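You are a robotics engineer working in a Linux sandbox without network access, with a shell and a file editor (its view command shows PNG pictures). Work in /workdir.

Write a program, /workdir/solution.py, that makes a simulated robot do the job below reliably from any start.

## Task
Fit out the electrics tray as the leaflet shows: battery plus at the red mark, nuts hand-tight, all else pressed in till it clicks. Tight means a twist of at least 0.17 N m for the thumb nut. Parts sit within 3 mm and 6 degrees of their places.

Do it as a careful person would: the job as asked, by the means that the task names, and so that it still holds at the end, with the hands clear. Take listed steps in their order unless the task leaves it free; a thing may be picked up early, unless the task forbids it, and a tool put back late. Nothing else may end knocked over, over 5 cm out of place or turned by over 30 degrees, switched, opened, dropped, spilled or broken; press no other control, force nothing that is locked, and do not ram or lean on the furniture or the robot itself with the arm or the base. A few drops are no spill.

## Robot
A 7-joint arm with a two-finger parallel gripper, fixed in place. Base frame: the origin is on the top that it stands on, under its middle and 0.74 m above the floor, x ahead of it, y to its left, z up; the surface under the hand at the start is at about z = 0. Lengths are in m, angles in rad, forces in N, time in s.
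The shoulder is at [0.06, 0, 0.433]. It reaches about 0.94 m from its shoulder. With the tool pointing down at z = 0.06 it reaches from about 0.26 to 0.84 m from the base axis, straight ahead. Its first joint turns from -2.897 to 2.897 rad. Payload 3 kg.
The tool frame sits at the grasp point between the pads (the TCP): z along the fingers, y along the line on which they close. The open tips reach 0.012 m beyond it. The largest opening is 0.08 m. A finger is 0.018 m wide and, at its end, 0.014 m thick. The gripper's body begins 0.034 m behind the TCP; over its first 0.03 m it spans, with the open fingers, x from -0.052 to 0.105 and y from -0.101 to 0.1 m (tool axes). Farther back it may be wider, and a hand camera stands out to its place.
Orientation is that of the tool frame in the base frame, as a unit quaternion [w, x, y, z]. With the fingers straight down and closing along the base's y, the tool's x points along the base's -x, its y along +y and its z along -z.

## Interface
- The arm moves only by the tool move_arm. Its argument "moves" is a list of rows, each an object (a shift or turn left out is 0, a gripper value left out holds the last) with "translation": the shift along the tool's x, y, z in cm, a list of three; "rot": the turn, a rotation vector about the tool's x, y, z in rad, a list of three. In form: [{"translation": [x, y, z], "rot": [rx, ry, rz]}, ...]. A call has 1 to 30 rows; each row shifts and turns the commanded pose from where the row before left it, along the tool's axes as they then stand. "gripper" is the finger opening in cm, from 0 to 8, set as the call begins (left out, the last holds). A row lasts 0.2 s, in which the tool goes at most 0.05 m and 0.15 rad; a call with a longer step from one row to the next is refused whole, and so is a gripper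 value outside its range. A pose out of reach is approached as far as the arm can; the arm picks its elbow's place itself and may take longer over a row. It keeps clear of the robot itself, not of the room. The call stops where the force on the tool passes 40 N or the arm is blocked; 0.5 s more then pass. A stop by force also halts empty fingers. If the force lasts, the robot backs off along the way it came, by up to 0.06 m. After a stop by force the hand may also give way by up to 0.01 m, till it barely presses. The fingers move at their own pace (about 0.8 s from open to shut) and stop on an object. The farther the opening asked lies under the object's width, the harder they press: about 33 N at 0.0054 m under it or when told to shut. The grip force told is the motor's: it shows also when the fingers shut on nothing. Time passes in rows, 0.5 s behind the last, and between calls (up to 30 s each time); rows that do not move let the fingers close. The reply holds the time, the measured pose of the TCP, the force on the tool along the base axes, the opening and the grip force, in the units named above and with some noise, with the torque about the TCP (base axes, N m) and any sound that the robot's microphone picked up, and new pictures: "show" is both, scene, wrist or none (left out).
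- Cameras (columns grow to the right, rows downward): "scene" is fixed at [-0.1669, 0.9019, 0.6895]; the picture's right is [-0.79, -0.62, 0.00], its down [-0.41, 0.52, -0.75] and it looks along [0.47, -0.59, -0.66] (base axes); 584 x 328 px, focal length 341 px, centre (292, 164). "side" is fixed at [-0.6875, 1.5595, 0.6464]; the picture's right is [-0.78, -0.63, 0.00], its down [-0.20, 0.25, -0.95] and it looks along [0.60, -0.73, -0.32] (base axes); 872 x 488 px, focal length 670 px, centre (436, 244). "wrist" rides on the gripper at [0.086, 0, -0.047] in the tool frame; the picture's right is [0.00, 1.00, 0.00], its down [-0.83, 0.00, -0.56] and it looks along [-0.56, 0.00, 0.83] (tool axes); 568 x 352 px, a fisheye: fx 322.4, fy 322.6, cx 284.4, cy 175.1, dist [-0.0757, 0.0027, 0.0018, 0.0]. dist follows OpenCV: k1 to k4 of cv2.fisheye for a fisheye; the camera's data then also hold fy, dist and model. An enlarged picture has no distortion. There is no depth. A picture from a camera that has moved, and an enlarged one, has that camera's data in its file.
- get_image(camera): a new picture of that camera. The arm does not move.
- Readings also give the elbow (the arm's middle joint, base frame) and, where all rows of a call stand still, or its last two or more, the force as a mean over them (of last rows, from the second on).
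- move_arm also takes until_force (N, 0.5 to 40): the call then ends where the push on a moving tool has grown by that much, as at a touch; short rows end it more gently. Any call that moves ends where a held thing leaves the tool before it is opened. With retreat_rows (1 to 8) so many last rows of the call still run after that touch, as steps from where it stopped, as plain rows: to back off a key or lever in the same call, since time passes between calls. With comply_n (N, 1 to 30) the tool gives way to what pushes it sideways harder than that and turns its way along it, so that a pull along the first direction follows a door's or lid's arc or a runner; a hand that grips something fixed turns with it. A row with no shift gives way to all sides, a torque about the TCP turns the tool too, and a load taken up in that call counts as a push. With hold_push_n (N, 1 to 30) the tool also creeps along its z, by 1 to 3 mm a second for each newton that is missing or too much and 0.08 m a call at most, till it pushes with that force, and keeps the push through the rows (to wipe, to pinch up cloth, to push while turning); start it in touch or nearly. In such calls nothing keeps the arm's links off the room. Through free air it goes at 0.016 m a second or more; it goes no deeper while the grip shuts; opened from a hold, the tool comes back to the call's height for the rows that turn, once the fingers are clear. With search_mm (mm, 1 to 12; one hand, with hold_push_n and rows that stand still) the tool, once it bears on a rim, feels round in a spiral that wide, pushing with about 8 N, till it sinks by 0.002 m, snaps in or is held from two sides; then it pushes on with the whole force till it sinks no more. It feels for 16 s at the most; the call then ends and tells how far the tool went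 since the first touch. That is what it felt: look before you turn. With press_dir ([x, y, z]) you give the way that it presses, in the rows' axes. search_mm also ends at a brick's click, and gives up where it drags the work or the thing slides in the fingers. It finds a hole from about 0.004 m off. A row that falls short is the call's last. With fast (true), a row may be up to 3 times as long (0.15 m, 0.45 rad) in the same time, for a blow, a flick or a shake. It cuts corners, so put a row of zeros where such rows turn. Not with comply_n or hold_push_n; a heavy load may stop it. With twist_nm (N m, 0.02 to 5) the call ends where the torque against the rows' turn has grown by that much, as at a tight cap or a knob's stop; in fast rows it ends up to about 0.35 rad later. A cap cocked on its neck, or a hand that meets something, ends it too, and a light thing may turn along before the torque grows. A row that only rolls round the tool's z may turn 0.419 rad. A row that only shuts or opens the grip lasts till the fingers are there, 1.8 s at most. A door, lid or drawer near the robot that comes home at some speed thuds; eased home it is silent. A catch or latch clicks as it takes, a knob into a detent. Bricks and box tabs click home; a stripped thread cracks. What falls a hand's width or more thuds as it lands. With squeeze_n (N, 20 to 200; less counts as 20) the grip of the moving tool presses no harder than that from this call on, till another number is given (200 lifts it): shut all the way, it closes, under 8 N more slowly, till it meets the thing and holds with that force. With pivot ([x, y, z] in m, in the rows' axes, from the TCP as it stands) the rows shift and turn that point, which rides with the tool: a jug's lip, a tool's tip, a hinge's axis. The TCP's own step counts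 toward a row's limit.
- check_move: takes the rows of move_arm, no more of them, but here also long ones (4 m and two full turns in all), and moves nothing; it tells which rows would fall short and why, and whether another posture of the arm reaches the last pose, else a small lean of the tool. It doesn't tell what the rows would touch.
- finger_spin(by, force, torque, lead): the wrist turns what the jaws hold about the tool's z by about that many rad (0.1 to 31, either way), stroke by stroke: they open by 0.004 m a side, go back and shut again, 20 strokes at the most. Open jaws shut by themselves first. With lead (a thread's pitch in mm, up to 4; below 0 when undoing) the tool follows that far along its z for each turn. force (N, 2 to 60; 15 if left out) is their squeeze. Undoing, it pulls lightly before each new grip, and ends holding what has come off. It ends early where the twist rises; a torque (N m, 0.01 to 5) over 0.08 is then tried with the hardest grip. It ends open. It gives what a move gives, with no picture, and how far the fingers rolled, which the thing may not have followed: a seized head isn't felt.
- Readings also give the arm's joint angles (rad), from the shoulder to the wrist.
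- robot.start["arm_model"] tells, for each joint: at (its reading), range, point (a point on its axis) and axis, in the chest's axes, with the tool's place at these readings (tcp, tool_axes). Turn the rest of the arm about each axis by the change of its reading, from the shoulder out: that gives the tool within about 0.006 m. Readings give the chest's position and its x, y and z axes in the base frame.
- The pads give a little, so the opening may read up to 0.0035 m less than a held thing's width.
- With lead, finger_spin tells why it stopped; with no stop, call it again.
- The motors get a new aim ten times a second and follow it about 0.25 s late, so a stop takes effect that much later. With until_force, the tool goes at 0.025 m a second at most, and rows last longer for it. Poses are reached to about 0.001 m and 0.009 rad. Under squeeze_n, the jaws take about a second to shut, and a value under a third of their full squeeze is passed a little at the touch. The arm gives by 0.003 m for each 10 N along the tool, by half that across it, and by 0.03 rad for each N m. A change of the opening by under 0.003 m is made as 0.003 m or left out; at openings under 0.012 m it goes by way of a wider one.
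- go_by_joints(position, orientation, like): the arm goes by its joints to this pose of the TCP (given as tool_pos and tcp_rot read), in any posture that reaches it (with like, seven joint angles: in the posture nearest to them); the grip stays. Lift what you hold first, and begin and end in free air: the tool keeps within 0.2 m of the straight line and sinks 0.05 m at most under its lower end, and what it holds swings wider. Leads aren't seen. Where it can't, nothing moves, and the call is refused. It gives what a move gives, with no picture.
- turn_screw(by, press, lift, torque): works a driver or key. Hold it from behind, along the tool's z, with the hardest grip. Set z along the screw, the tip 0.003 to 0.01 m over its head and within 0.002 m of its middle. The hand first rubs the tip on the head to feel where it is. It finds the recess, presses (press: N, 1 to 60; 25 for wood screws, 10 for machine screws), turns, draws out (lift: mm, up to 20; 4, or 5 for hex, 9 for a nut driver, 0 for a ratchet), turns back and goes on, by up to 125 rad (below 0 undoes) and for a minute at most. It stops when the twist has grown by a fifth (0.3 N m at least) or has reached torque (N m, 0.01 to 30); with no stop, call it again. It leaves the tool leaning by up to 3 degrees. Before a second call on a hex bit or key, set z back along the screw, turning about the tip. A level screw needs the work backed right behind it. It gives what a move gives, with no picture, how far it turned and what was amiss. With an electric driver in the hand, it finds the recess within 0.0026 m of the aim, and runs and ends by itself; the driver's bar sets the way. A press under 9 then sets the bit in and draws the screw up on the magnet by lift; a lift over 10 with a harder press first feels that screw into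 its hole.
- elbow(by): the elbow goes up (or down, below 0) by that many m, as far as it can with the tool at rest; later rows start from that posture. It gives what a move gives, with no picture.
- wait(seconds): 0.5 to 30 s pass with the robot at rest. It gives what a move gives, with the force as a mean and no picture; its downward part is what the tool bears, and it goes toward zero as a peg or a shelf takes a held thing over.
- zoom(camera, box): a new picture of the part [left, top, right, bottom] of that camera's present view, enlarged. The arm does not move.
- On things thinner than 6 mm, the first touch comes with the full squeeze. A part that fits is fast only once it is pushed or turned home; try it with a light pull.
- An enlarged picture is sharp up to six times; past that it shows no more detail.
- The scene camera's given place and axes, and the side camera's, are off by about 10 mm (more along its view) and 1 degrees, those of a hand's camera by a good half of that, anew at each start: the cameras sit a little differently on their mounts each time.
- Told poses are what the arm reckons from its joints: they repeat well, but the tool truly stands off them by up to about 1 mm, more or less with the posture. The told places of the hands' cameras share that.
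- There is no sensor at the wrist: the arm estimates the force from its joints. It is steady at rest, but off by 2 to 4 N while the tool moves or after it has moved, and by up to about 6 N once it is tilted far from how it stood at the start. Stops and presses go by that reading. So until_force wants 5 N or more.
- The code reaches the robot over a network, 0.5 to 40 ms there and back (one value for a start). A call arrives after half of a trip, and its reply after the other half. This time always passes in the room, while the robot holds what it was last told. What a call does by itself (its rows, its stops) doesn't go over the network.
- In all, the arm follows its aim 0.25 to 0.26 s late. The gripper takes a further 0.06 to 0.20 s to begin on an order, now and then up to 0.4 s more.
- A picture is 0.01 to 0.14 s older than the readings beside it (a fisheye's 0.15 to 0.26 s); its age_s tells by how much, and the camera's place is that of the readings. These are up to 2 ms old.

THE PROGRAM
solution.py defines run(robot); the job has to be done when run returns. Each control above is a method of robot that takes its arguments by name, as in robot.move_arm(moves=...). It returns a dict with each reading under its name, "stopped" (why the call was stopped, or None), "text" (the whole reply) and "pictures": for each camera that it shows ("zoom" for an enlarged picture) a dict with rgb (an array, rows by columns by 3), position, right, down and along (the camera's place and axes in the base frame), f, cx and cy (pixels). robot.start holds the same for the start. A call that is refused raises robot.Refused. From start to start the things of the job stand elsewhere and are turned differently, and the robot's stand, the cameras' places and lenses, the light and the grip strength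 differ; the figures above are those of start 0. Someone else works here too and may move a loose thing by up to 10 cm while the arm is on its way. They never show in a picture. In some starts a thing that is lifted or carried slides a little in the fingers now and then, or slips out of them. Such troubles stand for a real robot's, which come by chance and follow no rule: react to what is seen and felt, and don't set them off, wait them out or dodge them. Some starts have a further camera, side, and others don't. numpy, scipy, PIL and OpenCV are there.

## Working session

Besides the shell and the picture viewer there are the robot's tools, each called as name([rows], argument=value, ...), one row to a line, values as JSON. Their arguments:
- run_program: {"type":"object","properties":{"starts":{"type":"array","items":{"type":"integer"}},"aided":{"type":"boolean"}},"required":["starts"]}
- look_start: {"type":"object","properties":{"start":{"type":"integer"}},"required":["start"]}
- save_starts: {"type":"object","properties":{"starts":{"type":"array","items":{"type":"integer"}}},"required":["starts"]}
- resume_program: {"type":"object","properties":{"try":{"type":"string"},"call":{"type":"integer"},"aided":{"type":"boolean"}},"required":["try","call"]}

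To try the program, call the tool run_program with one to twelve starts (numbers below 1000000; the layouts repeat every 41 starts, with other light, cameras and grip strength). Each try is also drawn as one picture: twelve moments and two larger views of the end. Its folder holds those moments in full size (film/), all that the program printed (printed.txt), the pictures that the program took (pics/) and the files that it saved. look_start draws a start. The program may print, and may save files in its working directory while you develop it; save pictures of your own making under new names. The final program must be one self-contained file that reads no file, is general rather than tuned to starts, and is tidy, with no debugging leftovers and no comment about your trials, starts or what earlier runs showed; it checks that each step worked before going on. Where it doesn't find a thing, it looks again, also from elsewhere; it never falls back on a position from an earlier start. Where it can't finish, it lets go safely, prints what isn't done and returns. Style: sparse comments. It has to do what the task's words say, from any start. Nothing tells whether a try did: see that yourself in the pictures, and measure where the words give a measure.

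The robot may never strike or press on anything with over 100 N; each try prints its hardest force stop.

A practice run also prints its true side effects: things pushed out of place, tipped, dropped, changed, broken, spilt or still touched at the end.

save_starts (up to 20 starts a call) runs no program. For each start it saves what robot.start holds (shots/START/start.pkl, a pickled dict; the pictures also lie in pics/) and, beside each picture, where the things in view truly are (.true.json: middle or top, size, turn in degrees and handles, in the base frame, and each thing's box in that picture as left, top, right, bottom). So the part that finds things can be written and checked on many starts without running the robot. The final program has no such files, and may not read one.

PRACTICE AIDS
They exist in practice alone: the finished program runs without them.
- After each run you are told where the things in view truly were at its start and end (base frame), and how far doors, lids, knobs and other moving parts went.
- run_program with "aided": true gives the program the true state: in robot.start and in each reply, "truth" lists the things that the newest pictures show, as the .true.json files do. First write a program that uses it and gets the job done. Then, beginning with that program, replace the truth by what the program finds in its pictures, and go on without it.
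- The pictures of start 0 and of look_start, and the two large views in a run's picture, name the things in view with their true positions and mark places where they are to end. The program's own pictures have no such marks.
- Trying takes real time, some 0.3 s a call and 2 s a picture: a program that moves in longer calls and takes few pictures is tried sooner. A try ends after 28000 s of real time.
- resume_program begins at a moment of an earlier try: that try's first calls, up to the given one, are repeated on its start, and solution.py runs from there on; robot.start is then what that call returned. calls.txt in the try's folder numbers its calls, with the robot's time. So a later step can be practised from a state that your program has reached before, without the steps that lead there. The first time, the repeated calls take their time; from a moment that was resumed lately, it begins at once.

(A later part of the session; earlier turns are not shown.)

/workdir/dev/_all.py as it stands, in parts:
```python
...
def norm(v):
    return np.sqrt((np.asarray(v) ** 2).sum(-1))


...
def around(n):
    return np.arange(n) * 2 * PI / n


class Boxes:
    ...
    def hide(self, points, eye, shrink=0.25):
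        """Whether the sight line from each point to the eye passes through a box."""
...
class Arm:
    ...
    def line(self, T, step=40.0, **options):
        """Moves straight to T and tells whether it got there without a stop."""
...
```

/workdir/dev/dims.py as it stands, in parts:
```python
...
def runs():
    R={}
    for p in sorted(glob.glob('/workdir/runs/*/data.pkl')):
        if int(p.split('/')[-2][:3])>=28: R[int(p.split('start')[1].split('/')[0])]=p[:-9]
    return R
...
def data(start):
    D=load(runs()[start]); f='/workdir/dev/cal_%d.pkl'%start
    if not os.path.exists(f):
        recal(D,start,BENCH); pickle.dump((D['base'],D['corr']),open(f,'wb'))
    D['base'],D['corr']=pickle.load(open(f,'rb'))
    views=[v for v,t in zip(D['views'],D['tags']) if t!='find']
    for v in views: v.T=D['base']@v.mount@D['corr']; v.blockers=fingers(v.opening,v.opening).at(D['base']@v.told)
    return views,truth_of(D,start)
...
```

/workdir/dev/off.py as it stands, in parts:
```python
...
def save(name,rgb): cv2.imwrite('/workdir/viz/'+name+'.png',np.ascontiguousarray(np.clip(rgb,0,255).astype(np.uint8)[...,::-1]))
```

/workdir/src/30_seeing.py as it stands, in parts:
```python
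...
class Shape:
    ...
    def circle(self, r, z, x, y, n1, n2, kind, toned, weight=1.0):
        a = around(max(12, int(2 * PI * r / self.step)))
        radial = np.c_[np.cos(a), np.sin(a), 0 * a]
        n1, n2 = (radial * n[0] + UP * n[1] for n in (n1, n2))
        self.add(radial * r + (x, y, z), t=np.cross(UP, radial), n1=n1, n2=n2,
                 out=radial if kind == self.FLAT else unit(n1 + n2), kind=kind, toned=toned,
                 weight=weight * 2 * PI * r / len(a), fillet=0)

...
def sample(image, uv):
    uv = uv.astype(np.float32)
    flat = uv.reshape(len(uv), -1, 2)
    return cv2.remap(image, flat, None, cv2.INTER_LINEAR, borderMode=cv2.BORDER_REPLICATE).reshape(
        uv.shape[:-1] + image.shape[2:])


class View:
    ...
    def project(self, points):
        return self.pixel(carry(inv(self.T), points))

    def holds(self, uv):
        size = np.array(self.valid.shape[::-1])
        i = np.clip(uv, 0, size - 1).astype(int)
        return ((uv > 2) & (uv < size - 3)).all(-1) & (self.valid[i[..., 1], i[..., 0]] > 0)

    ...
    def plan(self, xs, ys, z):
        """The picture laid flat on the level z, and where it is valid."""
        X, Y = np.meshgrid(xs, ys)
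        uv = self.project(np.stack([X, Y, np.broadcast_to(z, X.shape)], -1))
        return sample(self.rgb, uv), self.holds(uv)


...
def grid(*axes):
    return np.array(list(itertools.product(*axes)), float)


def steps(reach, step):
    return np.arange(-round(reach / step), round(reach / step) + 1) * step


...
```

run_program(starts=[13,14,15,16,18,19,20,21,22,23,24,25], aided=true)

```text
start 13: the program ran to its end; ended at 57 s after 56 calls; force stops 0; side effects: none; picture: runs/030_start13/film.png
truly, at the start (base frame, m): scooter battery middle [0.735, 0.177, 0.056], turned -135.0 degrees; hold-down bar middle [0.686, 0.226, 0.022], turned -135.0 degrees; five amp fuse middle [0.297, -0.125, 0.012], turned 172.0 degrees; ten amp fuse middle [0.336, -0.053, 0.018], turned -135.0 degrees; fifteen amp fuse middle [0.22, -0.196, 0.01], turned -135.0 degrees; ten amp fuse middle [0.248, -0.141, 0.018], turned 46.0 degrees; twenty amp fuse middle [0.248, -0.213, 0.012], turned -109.0 degrees; thirty amp fuse middle [0.384, -0.285, 0.003], turned 68.0 degrees; thumb nut middle [0.68, 0.325, 0.017], turned -55.0 degrees; thumb nut middle [0.576, 0.231, 0.017], turned 2.0 degrees; terminal cap middle [0.619, 0.334, 0.017], turned -78.0 degrees; terminal cap middle [0.782, 0.249, 0.017], turned -8.0 degrees; square relay middle [0.554, -0.031, 0.021], turned -62.0 degrees; square relay middle [0.325, -0.149, 0.028], turned -135.0 degrees; ignition unit middle [0.407, -0.159, 0.036], turned -135.0 degrees; finned regulator middle [0.279, -0.31, 0.021], turned -49.0 degrees
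truly, at the end (base frame, m): scooter battery middle [0.735, 0.177, 0.056], turned -135.0 degrees; hold-down bar middle [0.686, 0.226, 0.022], turned -135.0 degrees; five amp fuse middle [0.297, -0.125, 0.012], turned 172.0 degrees; ten amp fuse middle [0.336, -0.053, 0.018], turned -135.0 degrees; fifteen amp fuse middle [0.22, -0.196, 0.01], turned -135.0 degrees; ten amp fuse middle [0.248, -0.141, 0.018], turned 46.0 degrees; twenty amp fuse middle [0.248, -0.213, 0.012], turned -109.0 degrees; thirty amp fuse middle [0.384, -0.285, 0.003], turned 68.0 degrees; thumb nut middle [0.68, 0.325, 0.017], turned -55.0 degrees; thumb nut middle [0.576, 0.231, 0.017], turned 2.0 degrees; terminal cap middle [0.619, 0.334, 0.017], turned -78.0 degrees; terminal cap middle [0.782, 0.249, 0.017], turned -8.0 degrees; square relay middle [0.554, -0.031, 0.021], turned -62.0 degrees; square relay middle [0.325, -0.149, 0.028], turned -135.0 degrees; ignition unit middle [0.407, -0.159, 0.036], turned -135.0 degrees; finned regulator middle [0.279, -0.31, 0.021], turned -49.0 degrees
cal [469.7  65.7  -0. ] -135.04 [  5.5  -5.  -12.9] [-0.0136 -0.0094 -0.0008] 109

start 14: the program ran to its end; ended at 60 s after 57 calls; force stops 0; side effects: none; picture: runs/030_start14/film.png
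truly, at the start (base frame, m): scooter battery middle [0.395, 0.545, 0.056], turned -90.0 degrees; hold-down bar middle [0.323, 0.579, 0.022], turned -91.0 degrees; five amp fuse middle [0.304, -0.111, 0.003], turned -53.0 degrees; ten amp fuse middle [0.275, 0.038, 0.018], turned -90.0 degrees; thirty amp fuse middle [0.271, -0.072, 0.012], turned -18.0 degrees; thumb nut middle [0.254, 0.634, 0.017], turned 59.0 degrees; thumb nut middle [0.296, 0.453, 0.017], turned 157.0 degrees; terminal cap middle [0.035, 0.552, 0.008], turned 35.0 degrees; square relay middle [0.335, 0.09, 0.028], turned -90.0 degrees; square relay middle [0.335, 0.025, 0.028], turned -90.0 degrees; ignition unit middle [0.4, 0.075, 0.036], turned -90.0 degrees; finned regulator middle [0.427, -0.115, 0.021], turned -85.0 degrees; round flasher middle [0.335, -0.04, 0.03], turned -90.0 degrees; fuse cover middle [0.213, 0.025, 0.021], turned -90.0 degrees; electrics tray middle [0.285, 0.28, 0.07], turned -90.0 degrees; electrics board middle [0.31, 0.28, 0.012], turned -90.0 degrees
truly, at the end (base frame, m): scooter battery middle [0.395, 0.545, 0.056], turned -90.0 degrees; hold-down bar middle [0.323, 0.579, 0.022], turned -91.0 degrees; five amp fuse middle [0.304, -0.111, 0.003], turned -53.0 degrees; ten amp fuse middle [0.463, 0.037, 0.003], turned 4.0 degrees; fifteen amp fuse middle [0.351, -0.075, 0.012], turned -130.0 degrees; ten amp fuse middle [0.275, 0.038, 0.018], turned -90.0 degrees; twenty amp fuse middle [0.36, 0.057, 0.012], turned -97.0 degrees; thirty amp fuse middle [0.271, -0.072, 0.012], turned -18.0 degrees; thumb nut middle [0.254, 0.634, 0.017], turned 59.0 degrees; thumb nut middle [0.296, 0.453, 0.017], turned 157.0 degrees; terminal cap middle [0.035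, 0.552, 0.008], turned 35.0 degrees; square relay middle [0.335, 0.09, 0.028], turned -90.0 degrees; square relay middle [0.335, 0.025, 0.028], turned -90.0 degrees; ignition unit middle [0.4, 0.075, 0.036], turned -90.0 degrees; finned regulator middle [0.427, -0.115, 0.021], turned -85.0 degrees; round flasher middle [0.335, -0.04, 0.03], turned -90.0 degrees
cal [285.4 279.7  -0. ] -89.92 [ 6.4 -5.3 -1.3] [-0.0031  0.0012  0.003 ] 122

start 15: the program ran to its end; ended at 54 s after 58 calls; force stops 0; side effects: none; picture: runs/030_start15/film.png
truly, at the start (base frame, m): scooter battery middle [0.735, 0.177, 0.056], turned -135.0 degrees; hold-down bar middle [0.754, 0.299, 0.016], turned 46.0 degrees; five amp fuse middle [0.405, -0.28, 0.003], turned 152.0 degrees; ten amp fuse middle [0.308, 0.065, 0.007], turned 135.0 degrees; fifteen amp fuse middle [0.226, -0.163, 0.018], turned -135.0 degrees; ten amp fuse middle [0.294, -0.268, 0.011], turned -135.0 degrees; twenty amp fuse middle [0.314, -0.075, 0.018], turned -135.0 degrees; thirty amp fuse middle [0.221, -0.198, 0.009], turned -135.0 degrees; thumb nut middle [0.648, 0.303, 0.017], turned 16.0 degrees; thumb nut middle [0.619, 0.237, 0.017], turned -135.0 degrees; terminal cap middle [0.66, 0.381, 0.017], turned 105.0 degrees; terminal cap middle [0.566, 0.281, 0.017], turned -123.0 degrees; square relay middle [0.371, -0.103, 0.028], turned -135.0 degrees; square relay middle [0.293, -0.121, 0.028], turned 135.0 degrees; ignition unit middle [0.505, -0.088, 0.036], turned 41.0 degrees; finned regulator middle [0.362, -0.205, 0.028], turned 173.0 degrees
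truly, at the end (base frame, m): scooter battery middle [0.735, 0.177, 0.056], turned -135.0 degrees; hold-down bar middle [0.754, 0.299, 0.016], turned 46.0 degrees; five amp fuse middle [0.405, -0.28, 0.003], turned 152.0 degrees; ten amp fuse middle [0.308, 0.065, 0.007], turned 135.0 degrees; fifteen amp fuse middle [0.226, -0.163, 0.018], turned -135.0 degrees; ten amp fuse middle [0.294, -0.268, 0.011], turned -135.0 degrees; twenty amp fuse middle [0.314, -0.075, 0.018], turned -135.0 degrees; thirty amp fuse middle [0.221, -0.198, 0.009], turned -135.0 degrees; thumb nut middle [0.648, 0.303, 0.017], turned 16.0 degrees; thumb nut middle [0.619, 0.237, 0.017], turned -135.0 degrees; terminal cap middle [0.66, 0.381, 0.017], turned 105.0 degrees; terminal cap middle [0.566, 0.281, 0.017], turned -123.0 degrees; square relay middle [0.371, -0.103, 0.028], turned -135.0 degrees; square relay middle [0.293, -0.121, 0.028], turned 135.0 degrees; ignition unit middle [0.505, -0.088, 0.036], turned 41.0 degrees; finned regulator middle [0.362, -0.205, 0.028], turned 173.0 degrees
cal [468.8  67.7  -0. ] -135.03 [ 0.  -2.9 -3.2] [-0.0014  0.0009 -0.0236] 123

start 16: the program ran to its end; ended at 68 s after 57 calls; force stops 0; side effects: none; picture: runs/030_start16/film.png
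truly, at the start (base frame, m): scooter battery middle [0.395, 0.445, 0.056], turned -90.0 degrees; hold-down bar middle [0.325, 0.445, 0.022], turned -90.0 degrees; five amp fuse middle [0.275, -0.093, 0.018], turned -90.0 degrees; ten amp fuse middle [0.297, -0.051, 0.012], turned 136.0 degrees; fifteen amp fuse middle [0.327, -0.108, 0.012], turned 40.0 degrees; ten amp fuse middle [0.28, -0.211, 0.003], turned -76.0 degrees; twenty amp fuse middle [0.275, -0.031, 0.018], turned -90.0 degrees; thirty amp fuse middle [0.337, -0.078, 0.012], turned -103.0 degrees; thumb nut middle [0.239, 0.488, 0.017], turned 90.0 degrees; thumb nut middle [0.27, 0.405, 0.017], turned -90.0 degrees; terminal cap middle [0.202, 0.521, 0.017], turned 11.0 degrees; terminal cap middle [0.393, 0.555, 0.008], turned -2.0 degrees; square relay middle [0.441, -0.026, 0.03], turned -180.0 degrees; square relay middle [0.402, -0.186, 0.019], turned -43.0 degrees; ignition unit middle [0.483, 0.023, 0.012], turned -18.0 degrees; finned regulator middle [0.4, -0.12, 0.028], turned -90.0 degrees
truly, at the end (base frame, m): scooter battery middle [0.395, 0.445, 0.056], turned -90.0 degrees; hold-down bar middle [0.325, 0.445, 0.022], turned -90.0 degrees; five amp fuse middle [0.275, -0.093, 0.018], turned -90.0 degrees; ten amp fuse middle [0.297, -0.051, 0.012], turned 136.0 degrees; fifteen amp fuse middle [0.327, -0.108, 0.012], turned 40.0 degrees; ten amp fuse middle [0.28, -0.211, 0.003], turned -76.0 degrees; twenty amp fuse middle [0.275, -0.031, 0.018], turned -90.0 degrees; thirty amp fuse middle [0.337, -0.078, 0.012], turned -103.0 degrees; thumb nut middle [0.239, 0.488, 0.017], turned 90.0 degrees; thumb nut middle [0.27, 0.405, 0.017], turned -90.0 degrees; terminal cap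 middle [0.202, 0.521, 0.017], turned 11.0 degrees; terminal cap middle [0.393, 0.555, 0.008], turned -2.0 degrees; square relay middle [0.441, -0.026, 0.03], turned -180.0 degrees; square relay middle [0.402, -0.186, 0.019], turned -43.0 degrees; ignition unit middle [0.483, 0.023, 0.012], turned -18.0 degrees; finned regulator middle [0.4, -0.12, 0.028], turned -90.0 degrees
cal [286.5 181.4  -0. ] -90.01 [  1.   -4.3 -10.8] [-0.0031  0.0049 -0.0055] 132

start 18: the program ran to its end; ended at 60 s after 59 calls; force stops 0; side effects: none; picture: runs/030_start18/film.png
truly, at the start (base frame, m): scooter battery middle [0.395, 0.545, 0.056], turned -90.0 degrees; hold-down bar middle [0.325, 0.545, 0.022], turned -90.0 degrees; five amp fuse middle [0.294, 0.087, 0.012], turned -169.0 degrees; ten amp fuse middle [0.283, -0.09, 0.006], turned -141.0 degrees; fifteen amp fuse middle [0.403, -0.063, 0.012], turned 31.0 degrees; ten amp fuse middle [0.364, -0.025, 0.012], turned 23.0 degrees; twenty amp fuse middle [0.306, -0.021, 0.012], turned 11.0 degrees; thirty amp fuse middle [0.313, -0.088, 0.007], turned -75.0 degrees; thumb nut middle [0.238, 0.564, 0.017], turned -90.0 degrees; thumb nut middle [0.286, 0.499, 0.017], turned 65.0 degrees; terminal cap middle [0.271, 0.637, 0.017], turned -12.0 degrees; terminal cap middle [0.212, 0.471, 0.017], turned -122.0 degrees; square relay middle [0.467, 0.234, 0.012], turned -16.0 degrees; square relay middle [0.335, 0.025, 0.028], turned -90.0 degrees; ignition unit middle [0.483, 0.064, 0.012], turned -27.0 degrees; finned regulator middle [0.387, 0.023, 0.028], turned -74.0 degrees
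truly, at the end (base frame, m): scooter battery middle [0.395, 0.545, 0.056], turned -90.0 degrees; hold-down bar middle [0.325, 0.545, 0.022], turned -90.0 degrees; five amp fuse middle [0.294, 0.087, 0.012], turned -169.0 degrees; ten amp fuse middle [0.283, -0.09, 0.006], turned -141.0 degrees; fifteen amp fuse middle [0.403, -0.063, 0.012], turned 31.0 degrees; ten amp fuse middle [0.364, -0.025, 0.012], turned 23.0 degrees; twenty amp fuse middle [0.306, -0.021, 0.012], turned 11.0 degrees; thirty amp fuse middle [0.313, -0.088, 0.007], turned -75.0 degrees; thumb nut middle [0.238, 0.564, 0.017], turned -90.0 degrees; thumb nut middle [0.286, 0.499, 0.017], turned 65.0 degrees; terminal cap middle [0.271, 0.637, 0.017], turned -12.0 degrees; terminal cap middle [0.212, 0.471, 0.017], turned -122.0 degrees; square relay middle [0.467, 0.234, 0.012], turned -16.0 degrees; square relay middle [0.335, 0.025, 0.028], turned -90.0 degrees; ignition unit middle [0.483, 0.064, 0.012], turned -27.0 degrees; finned regulator middle [0.387, 0.023, 0.028], turned -74.0 degrees
cal [285.  281.2  -0. ] -90.04 [-3.2 -0.8 -8. ] [ 0.0141 -0.0066 -0.0007] 116

start 19: the program ran to its end; ended at 68 s after 54 calls; force stops 0; side effects: none; picture: runs/030_start19/film.png
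truly, at the start (base frame, m): scooter battery middle [0.665, 0.106, 0.056], turned -135.0 degrees; hold-down bar middle [0.615, 0.155, 0.022], turned -135.0 degrees; five amp fuse middle [0.22, 0.015, 0.003], turned 121.0 degrees; ten amp fuse middle [0.265, -0.124, 0.018], turned -135.0 degrees; fifteen amp fuse middle [0.156, -0.233, 0.018], turned -135.0 degrees; ten amp fuse middle [0.347, -0.338, 0.003], turned 104.0 degrees; twenty amp fuse middle [0.243, -0.146, 0.018], turned -135.0 degrees; thirty amp fuse middle [0.228, -0.241, 0.012], turned 54.0 degrees; thumb nut middle [0.608, 0.226, 0.017], turned -135.0 degrees; thumb nut middle [0.535, 0.129, 0.017], turned 149.0 degrees; terminal cap middle [0.614, 0.354, 0.008], turned -23.0 degrees; terminal cap middle [0.704, 0.184, 0.017], turned 15.0 degrees; square relay middle [0.3, -0.173, 0.028], turned -135.0 degrees; square relay middle [0.276, -0.381, 0.012], turned -60.0 degrees; ignition unit middle [0.336, -0.23, 0.036], turned -135.0 degrees; finned regulator middle [0.269, -0.297, 0.028], turned -135.0 degrees
truly, at the end (base frame, m): scooter battery middle [0.665, 0.106, 0.056], turned -135.0 degrees; hold-down bar middle [0.615, 0.155, 0.022], turned -135.0 degrees; five amp fuse middle [0.22, 0.015, 0.003], turned 121.0 degrees; ten amp fuse middle [0.265, -0.124, 0.018], turned -135.0 degrees; fifteen amp fuse middle [0.156, -0.233, 0.018], turned -135.0 degrees; ten amp fuse middle [0.347, -0.338, 0.003], turned 104.0 degrees; twenty amp fuse middle [0.243, -0.146, 0.018], turned -135.0 degrees; thumb nut middle [0.608, 0.226, 0.017], turned -135.0 degrees; thumb nut middle [0.535, 0.129, 0.017], turned 149.0 degrees; terminal cap middle [0.614, 0.354, 0.008], turned -23.0 degrees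; terminal cap middle [0.704, 0.184, 0.017], turned 15.0 degrees; square relay middle [0.3, -0.173, 0.028], turned -135.0 degrees; square relay middle [0.276, -0.381, 0.012], turned -60.0 degrees; ignition unit middle [0.336, -0.23, 0.036], turned -135.0 degrees; finned regulator middle [0.269, -0.297, 0.028], turned -135.0 degrees; round flasher middle [0.209, -0.265, 0.03], turned -135.0 degrees
cal [398.6  -2.9  -0. ] -135.01 [ 4.8  1.7 -0.2] [-0.0013 -0.0088  0.007 ] 124

start 20: the program ran to its end; ended at 65 s after 57 calls; force stops 0; side effects: none; picture: runs/030_start20/film.png
truly, at the start (base frame, m): scooter battery middle [0.389, 0.584, 0.056], turned -79.0 degrees; hold-down bar middle [0.325, 0.545, 0.022], turned -90.0 degrees; five amp fuse middle [0.293, 0.02, 0.012], turned -131.0 degrees; ten amp fuse middle [0.306, 0.069, 0.012], turned 69.0 degrees; fifteen amp fuse middle [0.357, -0.003, 0.012], turned 131.0 degrees; ten amp fuse middle [0.414, -0.072, 0.012], turned 102.0 degrees; twenty amp fuse middle [0.304, 0.107, 0.012], turned -157.0 degrees; thirty amp fuse middle [0.275, -0.024, 0.018], turned -90.0 degrees; thumb nut middle [0.228, 0.634, 0.017], turned 86.0 degrees; thumb nut middle [0.252, 0.46, 0.017], turned -22.0 degrees; terminal cap middle [0.092, 0.598, 0.008], turned 1.0 degrees; terminal cap middle [0.272, 0.523, 0.017], turned 61.0 degrees; square relay middle [0.469, 0.201, 0.012], turned 41.0 degrees; square relay middle [0.364, -0.096, 0.016], turned 134.0 degrees; ignition unit middle [0.476, 0.27, 0.012], turned 95.0 degrees; finned regulator middle [0.374, 0.056, 0.028], turned -65.0 degrees
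truly, at the end (base frame, m): scooter battery middle [0.389, 0.584, 0.056], turned -79.0 degrees; hold-down bar middle [0.325, 0.545, 0.022], turned -90.0 degrees; five amp fuse middle [0.293, 0.02, 0.012], turned -131.0 degrees; ten amp fuse middle [0.306, 0.069, 0.012], turned 69.0 degrees; fifteen amp fuse middle [0.357, -0.003, 0.012], turned 131.0 degrees; ten amp fuse middle [0.414, -0.072, 0.012], turned 102.0 degrees; twenty amp fuse middle [0.304, 0.107, 0.012], turned -157.0 degrees; thirty amp fuse middle [0.275, -0.024, 0.018], turned -90.0 degrees; thumb nut middle [0.228, 0.634, 0.017], turned 86.0 degrees; thumb nut middle [0.252, 0.46, 0.017], turned -22.0 degrees; terminal cap middle [0.092, 0.598, 0.008], turned 1.0 degrees; terminal cap middle [0.272, 0.523, 0.017], turned 61.0 degrees; square relay middle [0.469, 0.201, 0.012], turned 41.0 degrees; square relay middle [0.364, -0.096, 0.016], turned 134.0 degrees; ignition unit middle [0.476, 0.27, 0.012], turned 95.0 degrees; finned regulator middle [0.374, 0.056, 0.028], turned -65.0 degrees
cal [285.  278.2  -0. ] -89.98 [1.6 3.2 1.7] [-0.0001 -0.0036  0.0054] 113

start 21: the program ran to its end; ended at 67 s after 56 calls; force stops 0; side effects: none; picture: runs/030_start21/film.png
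truly, at the start (base frame, m): scooter battery middle [0.395, 0.445, 0.056], turned -90.0 degrees; hold-down bar middle [0.325, 0.445, 0.022], turned -90.0 degrees; five amp fuse middle [0.37, -0.093, 0.012], turned 43.0 degrees; ten amp fuse middle [0.275, 0.0, 0.018], turned -90.0 degrees; fifteen amp fuse middle [0.275, -0.155, 0.018], turned -90.0 degrees; ten amp fuse middle [0.383, -0.054, 0.012], turned 13.0 degrees; twenty amp fuse middle [0.306, -0.184, 0.01], turned -90.0 degrees; thirty amp fuse middle [0.419, -0.065, 0.012], turned 135.0 degrees; thumb nut middle [0.252, 0.471, 0.017], turned 57.0 degrees; thumb nut middle [0.27, 0.405, 0.017], turned -90.0 degrees; terminal cap middle [0.098, 0.465, 0.008], turned 9.0 degrees; terminal cap middle [0.294, 0.513, 0.017], turned -111.0 degrees; square relay middle [0.467, 0.032, 0.012], turned -96.0 degrees; square relay middle [0.292, -0.081, 0.028], turned 147.0 degrees; ignition unit middle [0.466, 0.278, 0.027], turned -77.0 degrees; finned regulator middle [0.406, -0.219, 0.021], turned -98.0 degrees
truly, at the end (base frame, m): scooter battery middle [0.395, 0.445, 0.056], turned -90.0 degrees; hold-down bar middle [0.325, 0.445, 0.022], turned -90.0 degrees; five amp fuse middle [0.37, -0.093, 0.012], turned 43.0 degrees; ten amp fuse middle [0.275, 0.0, 0.018], turned -90.0 degrees; fifteen amp fuse middle [0.275, -0.155, 0.018], turned -90.0 degrees; ten amp fuse middle [0.383, -0.054, 0.012], turned 13.0 degrees; twenty amp fuse middle [0.306, -0.184, 0.01], turned -90.0 degrees; thirty amp fuse middle [0.419, -0.065, 0.012], turned 135.0 degrees; thumb nut middle [0.252, 0.471, 0.017], turned 57.0 degrees; thumb nut middle [0.27, 0.405, 0.017], turned -90.0 degrees; terminal cap middle [0.098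, 0.465, 0.008], turned 9.0 degrees; terminal cap middle [0.294, 0.513, 0.017], turned -111.0 degrees; square relay middle [0.467, 0.032, 0.012], turned -96.0 degrees; square relay middle [0.292, -0.081, 0.028], turned 147.0 degrees; ignition unit middle [0.466, 0.278, 0.027], turned -77.0 degrees; finned regulator middle [0.406, -0.219, 0.021], turned -98.0 degrees
cal [283.1 178.5  -0. ] -90.07 [ 1.   4.  -2.3] [-0.004   0.0093  0.0107] 124

start 22: the program ran to its end; ended at 56 s after 56 calls; force stops 0; side effects: none; picture: runs/030_start22/film.png
truly, at the start (base frame, m): scooter battery middle [0.735, 0.177, 0.056], turned -135.0 degrees; hold-down bar middle [0.685, 0.206, 0.022], turned -137.0 degrees; five amp fuse middle [0.277, -0.143, 0.012], turned 2.0 degrees; ten amp fuse middle [0.337, -0.025, 0.012], turned 134.0 degrees; fifteen amp fuse middle [0.302, -0.168, 0.012], turned 43.0 degrees; ten amp fuse middle [0.251, -0.221, 0.012], turned -147.0 degrees; twenty amp fuse middle [0.294, -0.271, 0.007], turned -136.0 degrees; thirty amp fuse middle [0.283, -0.245, 0.012], turned -98.0 degrees; thumb nut middle [0.656, 0.297, 0.017], turned 83.0 degrees; thumb nut middle [0.56, 0.246, 0.017], turned 133.0 degrees; terminal cap middle [0.757, 0.367, 0.008], turned 6.0 degrees; terminal cap middle [0.815, 0.273, 0.008], turned -110.0 degrees; square relay middle [0.507, -0.152, 0.012], turned 92.0 degrees; square relay middle [0.403, -0.187, 0.028], turned 177.0 degrees; ignition unit middle [0.584, -0.087, 0.012], turned 87.0 degrees; finned regulator middle [0.339, -0.226, 0.028], turned -135.0 degrees
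truly, at the end (base frame, m): scooter battery middle [0.735, 0.177, 0.056], turned -135.0 degrees; hold-down bar middle [0.685, 0.206, 0.022], turned -137.0 degrees; five amp fuse middle [0.277, -0.143, 0.012], turned 2.0 degrees; ten amp fuse middle [0.337, -0.025, 0.012], turned 134.0 degrees; fifteen amp fuse middle [0.302, -0.168, 0.012], turned 43.0 degrees; ten amp fuse middle [0.251, -0.221, 0.012], turned -147.0 degrees; twenty amp fuse middle [0.294, -0.271, 0.007], turned -136.0 degrees; thirty amp fuse middle [0.283, -0.245, 0.012], turned -98.0 degrees; thumb nut middle [0.656, 0.297, 0.017], turned 83.0 degrees; thumb nut middle [0.56, 0.246, 0.017], turned 133.0 degrees; terminal cap middle [0.757, 0.367, 0.008], turned 6.0 degrees; terminal cap middle [0.815, 0.273, 0.008], turned -110.0 degrees; square relay middle [0.507, -0.152, 0.012], turned 92.0 degrees; square relay middle [0.403, -0.187, 0.028], turned 177.0 degrees; ignition unit middle [0.584, -0.087, 0.012], turned 87.0 degrees; finned regulator middle [0.339, -0.226, 0.028], turned -135.0 degrees
cal [470.3  67.6  -0. ] -135.01 [ 4.7 -6.4 15.7] [-0.0166  0.      0.0006] 115

start 23: the program ran to its end; ended at 59 s after 60 calls; force stops 0; side effects: none; picture: runs/030_start23/film.png
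truly, at the start (base frame, m): scooter battery middle [0.395, 0.645, 0.056], turned -90.0 degrees; hold-down bar middle [0.325, 0.645, 0.022], turned -90.0 degrees; five amp fuse middle [0.275, 0.107, 0.018], turned -90.0 degrees; ten amp fuse middle [0.277, 0.022, 0.012], turned -78.0 degrees; fifteen amp fuse middle [0.372, 0.018, 0.012], turned -88.0 degrees; ten amp fuse middle [0.459, 0.071, 0.003], turned -166.0 degrees; twenty amp fuse middle [0.303, 0.206, 0.012], turned 149.0 degrees; thirty amp fuse middle [0.324, 0.027, 0.012], turned -36.0 degrees; thumb nut middle [0.27, 0.69, 0.017], turned -90.0 degrees; thumb nut middle [0.288, 0.608, 0.017], turned 158.0 degrees; terminal cap middle [0.144, 0.704, 0.008], turned -51.0 degrees; terminal cap middle [0.161, 0.6, 0.008], turned 89.0 degrees; square relay middle [0.467, 0.218, 0.012], turned 18.0 degrees; square relay middle [0.373, 0.14, 0.021], turned -8.0 degrees; ignition unit middle [0.477, 0.342, 0.012], turned -1.0 degrees; finned regulator middle [0.4, 0.08, 0.028], turned -90.0 degrees
truly, at the end (base frame, m): scooter battery middle [0.395, 0.645, 0.056], turned -90.0 degrees; hold-down bar middle [0.325, 0.645, 0.022], turned -90.0 degrees; five amp fuse middle [0.275, 0.107, 0.018], turned -90.0 degrees; ten amp fuse middle [0.277, 0.022, 0.012], turned -78.0 degrees; fifteen amp fuse middle [0.372, 0.018, 0.012], turned -88.0 degrees; ten amp fuse middle [0.459, 0.071, 0.003], turned -166.0 degrees; twenty amp fuse middle [0.303, 0.206, 0.012], turned 149.0 degrees; thirty amp fuse middle [0.324, 0.027, 0.012], turned -36.0 degrees; thumb nut middle [0.27, 0.69, 0.017], turned -90.0 degrees; thumb nut middle [0.288, 0.608, 0.017], turned 158.0 degrees; terminal cap middle [0.144, 0.704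, 0.008], turned -51.0 degrees; terminal cap middle [0.161, 0.6, 0.008], turned 89.0 degrees; square relay middle [0.467, 0.218, 0.012], turned 18.0 degrees; square relay middle [0.373, 0.14, 0.021], turned -8.0 degrees; ignition unit middle [0.477, 0.342, 0.012], turned -1.0 degrees; finned regulator middle [0.4, 0.08, 0.028], turned -90.0 degrees
cal [285.7 380.5  -0. ] -90.15 [-0.6 -5.1  2.6] [0.0068 0.0021 0.0096] 129

start 24: the program ran to its end; ended at 57 s after 57 calls; force stops 0; side effects: none; picture: runs/030_start24/film.png
truly, at the start (base frame, m): scooter battery middle [0.395, 0.645, 0.056], turned -90.0 degrees; hold-down bar middle [0.325, 0.645, 0.022], turned -90.0 degrees; five amp fuse middle [0.275, 0.107, 0.018], turned -90.0 degrees; ten amp fuse middle [0.302, 0.193, 0.012], turned 68.0 degrees; fifteen amp fuse middle [0.372, 0.123, 0.012], turned -158.0 degrees; ten amp fuse middle [0.275, 0.138, 0.018], turned -90.0 degrees; twenty amp fuse middle [0.256, 0.185, 0.012], turned -125.0 degrees; thirty amp fuse middle [0.302, 0.009, 0.006], turned -91.0 degrees; thumb nut middle [0.279, 0.669, 0.017], turned -118.0 degrees; thumb nut middle [0.283, 0.569, 0.017], turned 70.0 degrees; terminal cap middle [0.147, 0.774, 0.008], turned -61.0 degrees; terminal cap middle [0.181, 0.565, 0.017], turned 44.0 degrees; square relay middle [0.475, 0.212, 0.012], turned 171.0 degrees; square relay middle [0.335, 0.125, 0.028], turned -90.0 degrees; ignition unit middle [0.4, 0.175, 0.036], turned -90.0 degrees; finned regulator middle [0.4, 0.08, 0.028], turned -90.0 degrees
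truly, at the end (base frame, m): scooter battery middle [0.395, 0.645, 0.056], turned -90.0 degrees; hold-down bar middle [0.325, 0.645, 0.022], turned -90.0 degrees; five amp fuse middle [0.275, 0.107, 0.018], turned -90.0 degrees; ten amp fuse middle [0.302, 0.193, 0.012], turned 68.0 degrees; fifteen amp fuse middle [0.372, 0.123, 0.012], turned -158.0 degrees; ten amp fuse middle [0.275, 0.138, 0.018], turned -90.0 degrees; twenty amp fuse middle [0.256, 0.185, 0.012], turned -125.0 degrees; thirty amp fuse middle [0.302, 0.009, 0.006], turned -91.0 degrees; thumb nut middle [0.279, 0.669, 0.017], turned -118.0 degrees; thumb nut middle [0.283, 0.569, 0.017], turned 70.0 degrees; terminal cap middle [0.147, 0.774, 0.008], turned -61.0 degrees; terminal cap middle [0.181, 0.565, 0.017], turned 44.0 degrees; square relay middle [0.475, 0.212, 0.012], turned 171.0 degrees; square relay middle [0.335, 0.125, 0.028], turned -90.0 degrees; ignition unit middle [0.4, 0.175, 0.036], turned -90.0 degrees; finned regulator middle [0.4, 0.08, 0.028], turned -90.0 degrees
cal [285.2 379.2  -0. ] -89.99 [-1.7  3.4  7.5] [0.0164 0.0026 0.0024] 110

start 25: the program ran to its end; ended at 68 s after 57 calls; force stops 0; side effects: none; picture: runs/030_start25/film.png
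truly, at the start (base frame, m): scooter battery middle [0.395, 0.445, 0.056], turned -90.0 degrees; hold-down bar middle [0.325, 0.445, 0.022], turned -90.0 degrees; five amp fuse middle [0.415, -0.211, 0.003], turned -110.0 degrees; ten amp fuse middle [0.347, -0.181, 0.012], turned -90.0 degrees; fifteen amp fuse middle [0.275, -0.155, 0.018], turned -90.0 degrees; ten amp fuse middle [0.275, -0.062, 0.018], turned -90.0 degrees; twenty amp fuse middle [0.275, -0.031, 0.018], turned -90.0 degrees; thirty amp fuse middle [0.302, -0.18, 0.012], turned -77.0 degrees; thumb nut middle [0.27, 0.49, 0.017], turned -90.0 degrees; thumb nut middle [0.289, 0.38, 0.017], turned -106.0 degrees; terminal cap middle [0.151, 0.58, 0.008], turned -4.0 degrees; terminal cap middle [0.231, 0.371, 0.017], turned 115.0 degrees; square relay middle [0.471, 0.097, 0.012], turned -152.0 degrees; square relay middle [0.335, -0.075, 0.028], turned -90.0 degrees; ignition unit middle [0.4, -0.025, 0.036], turned -90.0 degrees; finned regulator middle [0.4, -0.12, 0.028], turned -90.0 degrees
truly, at the end (base frame, m): scooter battery middle [0.395, 0.445, 0.056], turned -90.0 degrees; hold-down bar middle [0.325, 0.445, 0.022], turned -90.0 degrees; five amp fuse middle [0.415, -0.211, 0.003], turned -110.0 degrees; ten amp fuse middle [0.347, -0.181, 0.012], turned -90.0 degrees; fifteen amp fuse middle [0.275, -0.155, 0.018], turned -90.0 degrees; ten amp fuse middle [0.275, -0.062, 0.018], turned -90.0 degrees; twenty amp fuse middle [0.275, -0.031, 0.018], turned -90.0 degrees; thirty amp fuse middle [0.302, -0.18, 0.012], turned -77.0 degrees; thumb nut middle [0.27, 0.49, 0.017], turned -90.0 degrees; thumb nut middle [0.289, 0.38, 0.017], turned -106.0 degrees; terminal cap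 middle [0.151, 0.58, 0.008], turned -4.0 degrees; terminal cap middle [0.231, 0.371, 0.017], turned 115.0 degrees; square relay middle [0.471, 0.097, 0.012], turned -152.0 degrees; square relay middle [0.335, -0.075, 0.028], turned -90.0 degrees; ignition unit middle [0.4, -0.025, 0.036], turned -90.0 degrees; finned regulator middle [0.4, -0.12, 0.028], turned -90.0 degrees
cal [286.3 180.8  -0. ] -89.96 [-2.5  0.8  7.3] [0.0031 0.0003 0.0078] 128
```

```bash
cd /workdir/dev && cat > t12.py <<'EOF'
from dims import *
import collections
def lc(rgb):
    l=np.log(np.asarray(rgb,float)+4); return np.stack([l[...,0]-l[...,1],l[...,2]-l[...,1],l[...,1]],-1)
def at(v,pts):
    uv=v.project(pts); ok=v.holds(uv)&~v.blockers.hide(pts,v.eye)
    return sample(v.rgb,uv[:,None])[:,0][ok].astype(float)
plate=np.r_[grid(np.arange(20,66,4),np.arange(-85,-35,4),[25]),grid(np.arange(60,130,4),np.arange(-10,20,4),[25])]
board=np.r_[grid(np.arange(-350,-150,8),np.arange(-100,20,8),[9]),grid(np.arange(-140,350,8),np.arange(104,148,8),[9]),grid(np.arange(150,350,8),np.arange(10,30,8),[9])]
table=np.r_[grid(np.arange(-500,-370,10),np.arange(-200,220,10),[0]),grid(np.arange(370,500,10),np.arange(-100,220,10),[0]),grid(np.arange(-350,350,10),np.arange(170,220,10),[0])]
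S=collections.defaultdict(list)
for st in sorted(runs()):
    views,tr=data(st)
    P=[lc(np.median(at(v,plate),0)) for v in views[:4]]; w=np.median(P,0)*(1,1,0)
    bs=[]
    for v in views[4:]:
        b=at(v,board)
        if len(b)<30: continue
        b=lc(np.median(b,0)); bs.append(b); ref=w+(0,0,b[2])
        S['board'].append(b-ref); t=at(v,table)
        if len(t)>30: S['table'].append(lc(np.median(t,0))-ref)
        p=at(v,plate)
        if len(p)>30: S['plate'].append(lc(np.median(p,0))-ref)
        for t in tr:
            k=t['name']; c=t['c'].copy()
            if k[:4]=='fuse':
                if t['tilt']!=90: continue
                c[2]+=2.5; pts=c+grid(steps(6,1),steps(6,1),[0])
            elif k=='nut': pts=c+(0,0,7.5)+8*np.c_[np.cos(around(12)),np.sin(around(12)),np.zeros(12)]
            elif k=='bar': pts=c+(0,0,6)+grid(steps(3,1),steps(3,1),[0])
            else: pts=c+grid(steps(3,1),steps(3,1),[0])
            a=at(v,pts)
            if len(a)<len(pts): continue
            a=lc(a)-ref
            if k[:4]=='fuse': a=a[np.argsort(norm(a[:,:2]-S['board'][-1][:2]*0.5))[-30:]]
            a=np.median(a,0)
            if k=='cap': k='cap_r' if a[0]>0.45 else 'cap_k'
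            S[k].append(a)
        for k,c in (('flasher',(320,50,45)),('cover',(255,-72,30))):
            a=at(v,c+grid(steps(3,1),steps(3,1),[0]))
            if len(a)>20:
                a=np.median(lc(a)-ref,0)
                if k=='cover' or a[0]>0.4: S[k].append(a)
    print(st,w[:2],np.exp(np.array(bs)[:,2]).round(),np.median(bs,0)[:2]-w[:2],end=' | ' if st%2 else '\n')
print()
for k in sorted(S): 
    a=np.array(S[k]); print('%-10s %3d'%(k,len(a)),*[np.percentile(a[:,j],[0,5,50,95,100]) for j in range(3)])
pickle.dump(dict(S),open('col.pkl','wb'))
img=np.full((900,900,3),255,np.uint8)
cols=dict(board=(150,100,50),table=(90,70,60),plate=(0,0,0),fuse5=(255,140,0),fuse10=(255,0,0),fuse15=(0,100,255),fuse20=(220,220,0),fuse30=(0,180,0),nut=(160,140,0),bar=(100,140,0),cap_r=(160,0,60),cap_k=(80,0,120),relay=(0,160,160),ignition=(0,0,160),regulator=(150,150,150),flasher=(255,0,255),cover=(0,255,255),battery=(200,200,255))
for i,(k,c) in enumerate(cols.items()):
    cv2.putText(img,k,(780,20+18*i),0,0.5,c,2)
    for a in S[k]: cv2.circle(img,(int(330+a[0]*230),int(250-a[1]*230)),2,c,-1)
cv2.line(img,(330,0),(330,900),(200,200,200)); cv2.line(img,(0,250),(900,250),(200,200,200))
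save('a',img)
EOF
python3 t12.py | grep -v '\] \[.*\] \[.*\] \[.*\] \[.*\] \[.*\] \[xx'
```

```text
0 [ 0.07 -0.04] [ 89.  92. 107. 109. 108. 101.] [ 0.19 -0.36]
1 [ 0.05 -0.14] [100.  96. 106. 143.  91.] [ 0.17 -0.37] | 2 [-0.51 -1.29] -0.01 [ 3.54 -2.69 -4.07] [ 1.8  16.04 -2.57]
2 [0.06 0.02] [ 94.  92. 123. 148.  85.] [ 0.18 -0.38]
3 [ 0.02 -0.04] [ 99.  99. 109. 128. 110. 113.] [ 0.17 -0.37] | 4 [ 0.07 -0.02] [ 79.  84. 101. 122.  86.] [ 0.19 -0.36]
5 [ 0.06 -0.1 ] [ 66.  67.  88. 107.  93. 100.] [ 0.2  -0.35] | 6 [-0.02 -0.06] [ 88.  91. 122. 130. 120. 130.] [ 0.22 -0.38]
7 [ 0.06 -0.03] [ 85.  78. 113. 126.  83.] [ 0.21 -0.39] | 8 [ 0.08 -0.05] [ 84.  84. 103. 112. 107. 103.] [ 0.18 -0.37]
9 [ 1.39 -1.09] -0.03 [-2.95  0.74 -5.21] [ 5.13 -8.57  1.49]
9 [ 0.1  -0.12] [ 74.  70.  83. 106.  72.] [ 0.18 -0.36] | 10 [0.02 0.  ] [ 90.  96. 125. 139.  88.] [ 0.21 -0.39]
11 [ 0.08 -0.06] [ 90.  75. 122. 126. 121. 132.] [ 0.2  -0.37] | 12 [ 0.1  -0.09] [105. 107. 155. 157. 152. 177.] [ 0.18 -0.38]
13 [-0.26 -2.32] -0.04 [  5.52  -4.98 -12.92] [-13.61  -9.37  -0.76]
13 [ 0.07 -0.06] [74. 67. 84. 95. 82. 82.] [ 0.19 -0.37] | 14 [ 0.37 -0.3 ] 0.08 [ 6.37 -5.33 -1.28] [-3.08  1.19  2.97]
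14 [ 0.1  -0.13] [79. 78. 93. 94. 85. 84.] [ 0.17 -0.34]
15 [-1.22 -0.34] -0.03 [ 0.   -2.89 -3.15] [ -1.4    0.93 -23.57]
15 [ 0.1  -0.11] [ 93.  91. 103. 121.  87. 115.] [ 0.16 -0.38] | 16 [1.53 1.42] -0.01 [  1.    -4.25 -10.82] [-3.07  4.94 -5.54]
16 [ 0.09 -0.07] [ 81.  79. 106. 112. 119. 109.] [ 0.2  -0.38]
17 [ 0.15 -0.12] [83. 77. 76. 96. 77. 72.] [ 0.19 -0.39] | 18 [-0.04  1.24] -0.04 [-3.25 -0.82 -7.98] [14.11 -6.57 -0.75]
18 [ 0.06 -0.07] [ 75.  77. 117. 120. 111. 128.] [ 0.21 -0.37]
19 [-1.38  1.08] -0.01 [ 4.85  1.7  -0.21] [-1.3  -8.81  7.05]
19 [ 0.03 -0.09] [ 69.  71.  94. 101.  92.  82.] [ 0.21 -0.37] | 20 [-0.01 -1.75] 0.02 [1.6  3.24 1.67] [-0.13 -3.59  5.37]
20 [ 0.06 -0.07] [ 97. 101. 145. 143. 149. 152.] [ 0.19 -0.37]
21 [-1.86 -1.47] -0.06 [ 1.01  4.03 -2.28] [-3.99  9.28 10.66]
21 [ 0.05 -0.09] [ 76.  79. 110. 117. 118. 124.] [ 0.21 -0.38] | 22 [ 0.31 -0.41] -0.01 [ 4.71 -6.37 15.69] [-16.6    0.04   0.58]
22 [ 0.05 -0.05] [ 90.  86. 108. 126.  78. 111.] [ 0.18 -0.37]
23 [0.66 0.53] -0.15 [-0.62 -5.05  2.59] [6.77 2.07 9.62]
23 [ 0.12 -0.13] [ 84.  75. 119. 133. 127. 141.] [ 0.17 -0.37] | 24 [ 0.22 -0.84] 0.01 [-1.67  3.4   7.48] [16.41  2.62  2.44]
24 [ 0.09 -0.07] [ 82.  85. 113. 132. 121. 126.] [ 0.17 -0.36]
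25 [1.3  0.77] 0.05 [-2.51  0.84  7.32] [3.12 0.32 7.81]
25 [ 0.04 -0.1 ] [ 95. 100. 105. 110. 103. 115.] [ 0.21 -0.36] | 
bar         74 [0.03 0.13 0.17 0.2  0.22] [-0.88 -0.85 -0.8  -0.74 -0.69] [-0.28 -0.24  0.08  0.62  0.78]
battery     62 [-0.1  -0.04 -0.01  0.02  0.04] [-0.06 -0.06 -0.04 -0.    0.03] [0.48 0.52 0.69 0.96 1.04]
board      150 [0.06 0.16 0.19 0.23 0.25] [-0.42 -0.41 -0.37 -0.31 -0.19] [0. 0. 0. 0. 0.]
cap_k       80 [-0.05 -0.03  0.01  0.06  0.17] [-0.07 -0.04 -0.    0.02  0.02] [-1.37 -1.16 -0.81 -0.4   0.39]
cap_r       59 [0.48 0.95 1.16 1.26 1.36] [-0.21 -0.12 -0.09 -0.05 -0.03] [-1.63 -1.01 -0.61 -0.29 -0.11]
cover       76 [-0.06 -0.04 -0.    0.18  0.2 ] [-0.42 -0.39 -0.01  0.02  0.03] [-0.54 -0.35 -0.19  0.04  0.15]
flasher     48 [0.41 0.43 0.54 0.68 0.71] [-1.73 -1.57 -0.99 -0.61 -0.37] [-1.43 -0.84  0.16  0.25  0.3 ]
fuse10      93 [-0.1   0.37  1.3   1.46  1.54] [-0.2  -0.17 -0.12  0.01  0.09] [-1.19 -1.06 -0.82  0.18  0.53]
fuse15      46 [-0.85 -0.84 -0.68 -0.24 -0.03] [-0.02  0.4   0.63  0.7   0.71] [-0.39 -0.34 -0.14  0.06  0.2 ]
fuse20      46 [-0.1  -0.09  0.09  0.13  0.14] [-2.53 -2.32 -1.63 -0.21  0.09] [-0.09  0.33  0.49  0.74  0.76]
fuse30      59 [-1.33 -1.29 -1.07 -0.26  0.71] [-1.93 -0.84 -0.74 -0.24  0.68] [-0.77 -0.06  0.25  0.54  0.61]
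fuse5       59 [-0.05  0.03  0.42  0.48  0.73] [-1.7  -1.35 -1.16 -0.05  0.08] [-0.92 -0.05  0.18  0.46  0.8 ]
ignition    68 [-0.89 -0.87 -0.51 -0.22 -0.16] [0.25 0.39 0.6  0.7  0.71] [-1.   -0.95 -0.23  0.09  0.29]
nut        145 [-0.03  0.14  0.24  0.32  0.5 ] [-1.26 -1.15 -1.02 -0.9  -0.41] [-0.77 -0.64  0.01  0.72  0.92]
plate       71 [-0.07 -0.05 -0.01  0.02  0.06] [-0.02 -0.01  0.01  0.03  0.05] [-1.11 -0.97 -0.56 -0.26 -0.11]
regulator   66 [-0.05 -0.03  0.03  0.16  0.23] [-0.33 -0.3  -0.12 -0.04  0.03] [-1.26 -1.1  -0.49  0.18  0.36]
relay      144 [-0.06 -0.06 -0.02  0.15  0.22] [-0.29 -0.22  0.01  0.05  0.06] [-1.56 -1.44 -0.39 -0.    0.24]
table      150 [0.06 0.09 0.13 0.15 0.17] [-0.26 -0.24 -0.22 -0.19 -0.18] [-0.57 -0.48 -0.23 -0.01  0.13]
```

View /workdir/viz/a.png

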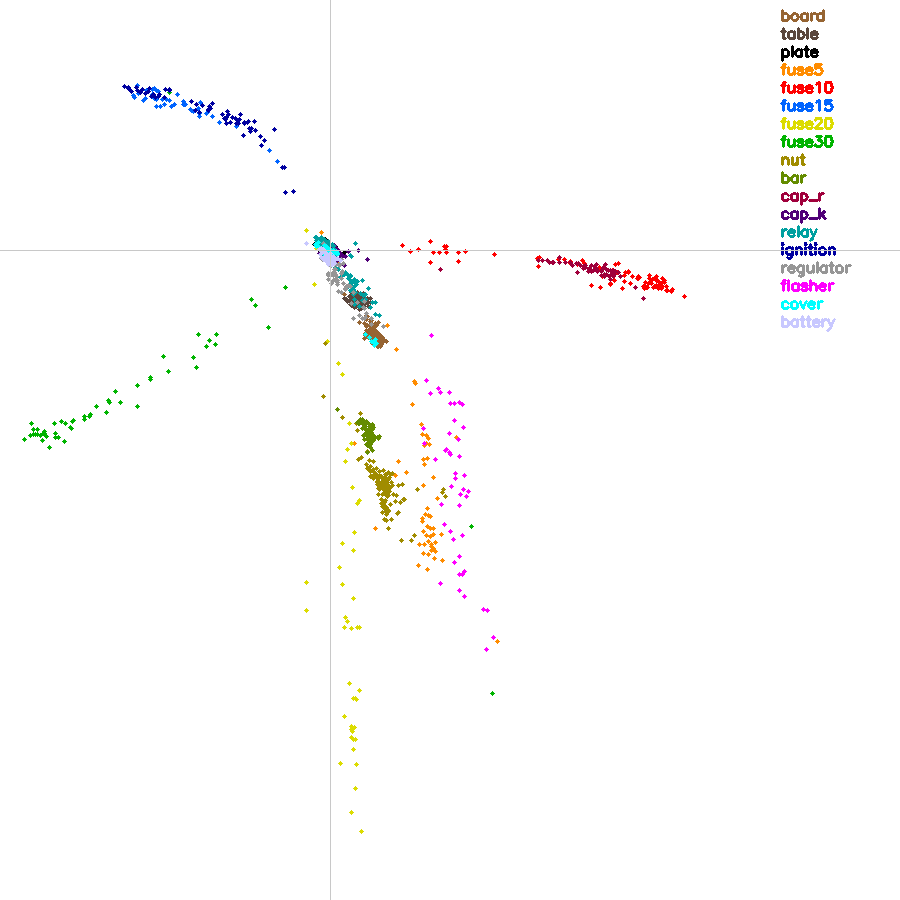

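```bash
cd /workdir/dev && cat > t13.py <<'EOF'
from dims import *
COL={'red':[(1,0.55,-0.26)],'orange':[(1.6,0.1,-0.43),(-1,-0.55,0.26)],'brass':[(0,-1,-0.58),(-1.6,-0.1,0.47),(1,0,0.2)],'green':[(-0.8,-0.5,-0.27),(-1,0,-0.1)],'blue':[(-0.6,0.7,-0.25)]}
def tone(rgb,c):
    l=np.log(rgb+4); u,v=l[...,0]-l[...,1],l[...,2]-l[...,1]
    if c=='grey': return 1.5*(0.14-np.hypot(u,v))
    return np.min([a*u+b*v+k for a,b,k in COL[c]],0)
plate=np.r_[grid(np.arange(20,66,4),np.arange(-85,-35,4),[25]),grid(np.arange(60,130,4),np.arange(-10,20,4),[25])]
rows=[]
for st,k in ((1,8),(13,8),(21,9)):
    views,tr=data(st)
    w=np.median([np.median(sample(v.rgb,v.project(plate)[:,None])[:,0],0) for v in views[:4]],0); g=w[1]/w
    xs=np.arange(60,490,0.6); ys=np.arange(240,-120,-0.75)
    rgb,ok=views[k].plan(xs,ys,9); rgb=cv2.GaussianBlur(rgb.astype(np.float32)*g,(0,0),0.8)
    out=np.zeros_like(rgb)
    for c,col in dict(grey=(200,200,200),red=(255,0,0),orange=(255,130,0),brass=(230,230,0),green=(0,200,0),blue=(0,80,255)).items(): out[(tone(rgb,c)>0)&ok]=col
    rows.append(np.hstack([rgb*ok[...,None],out]))
save('a',np.vstack(rows))
EOF
python3 t13.py
```

```text
(no output)
```

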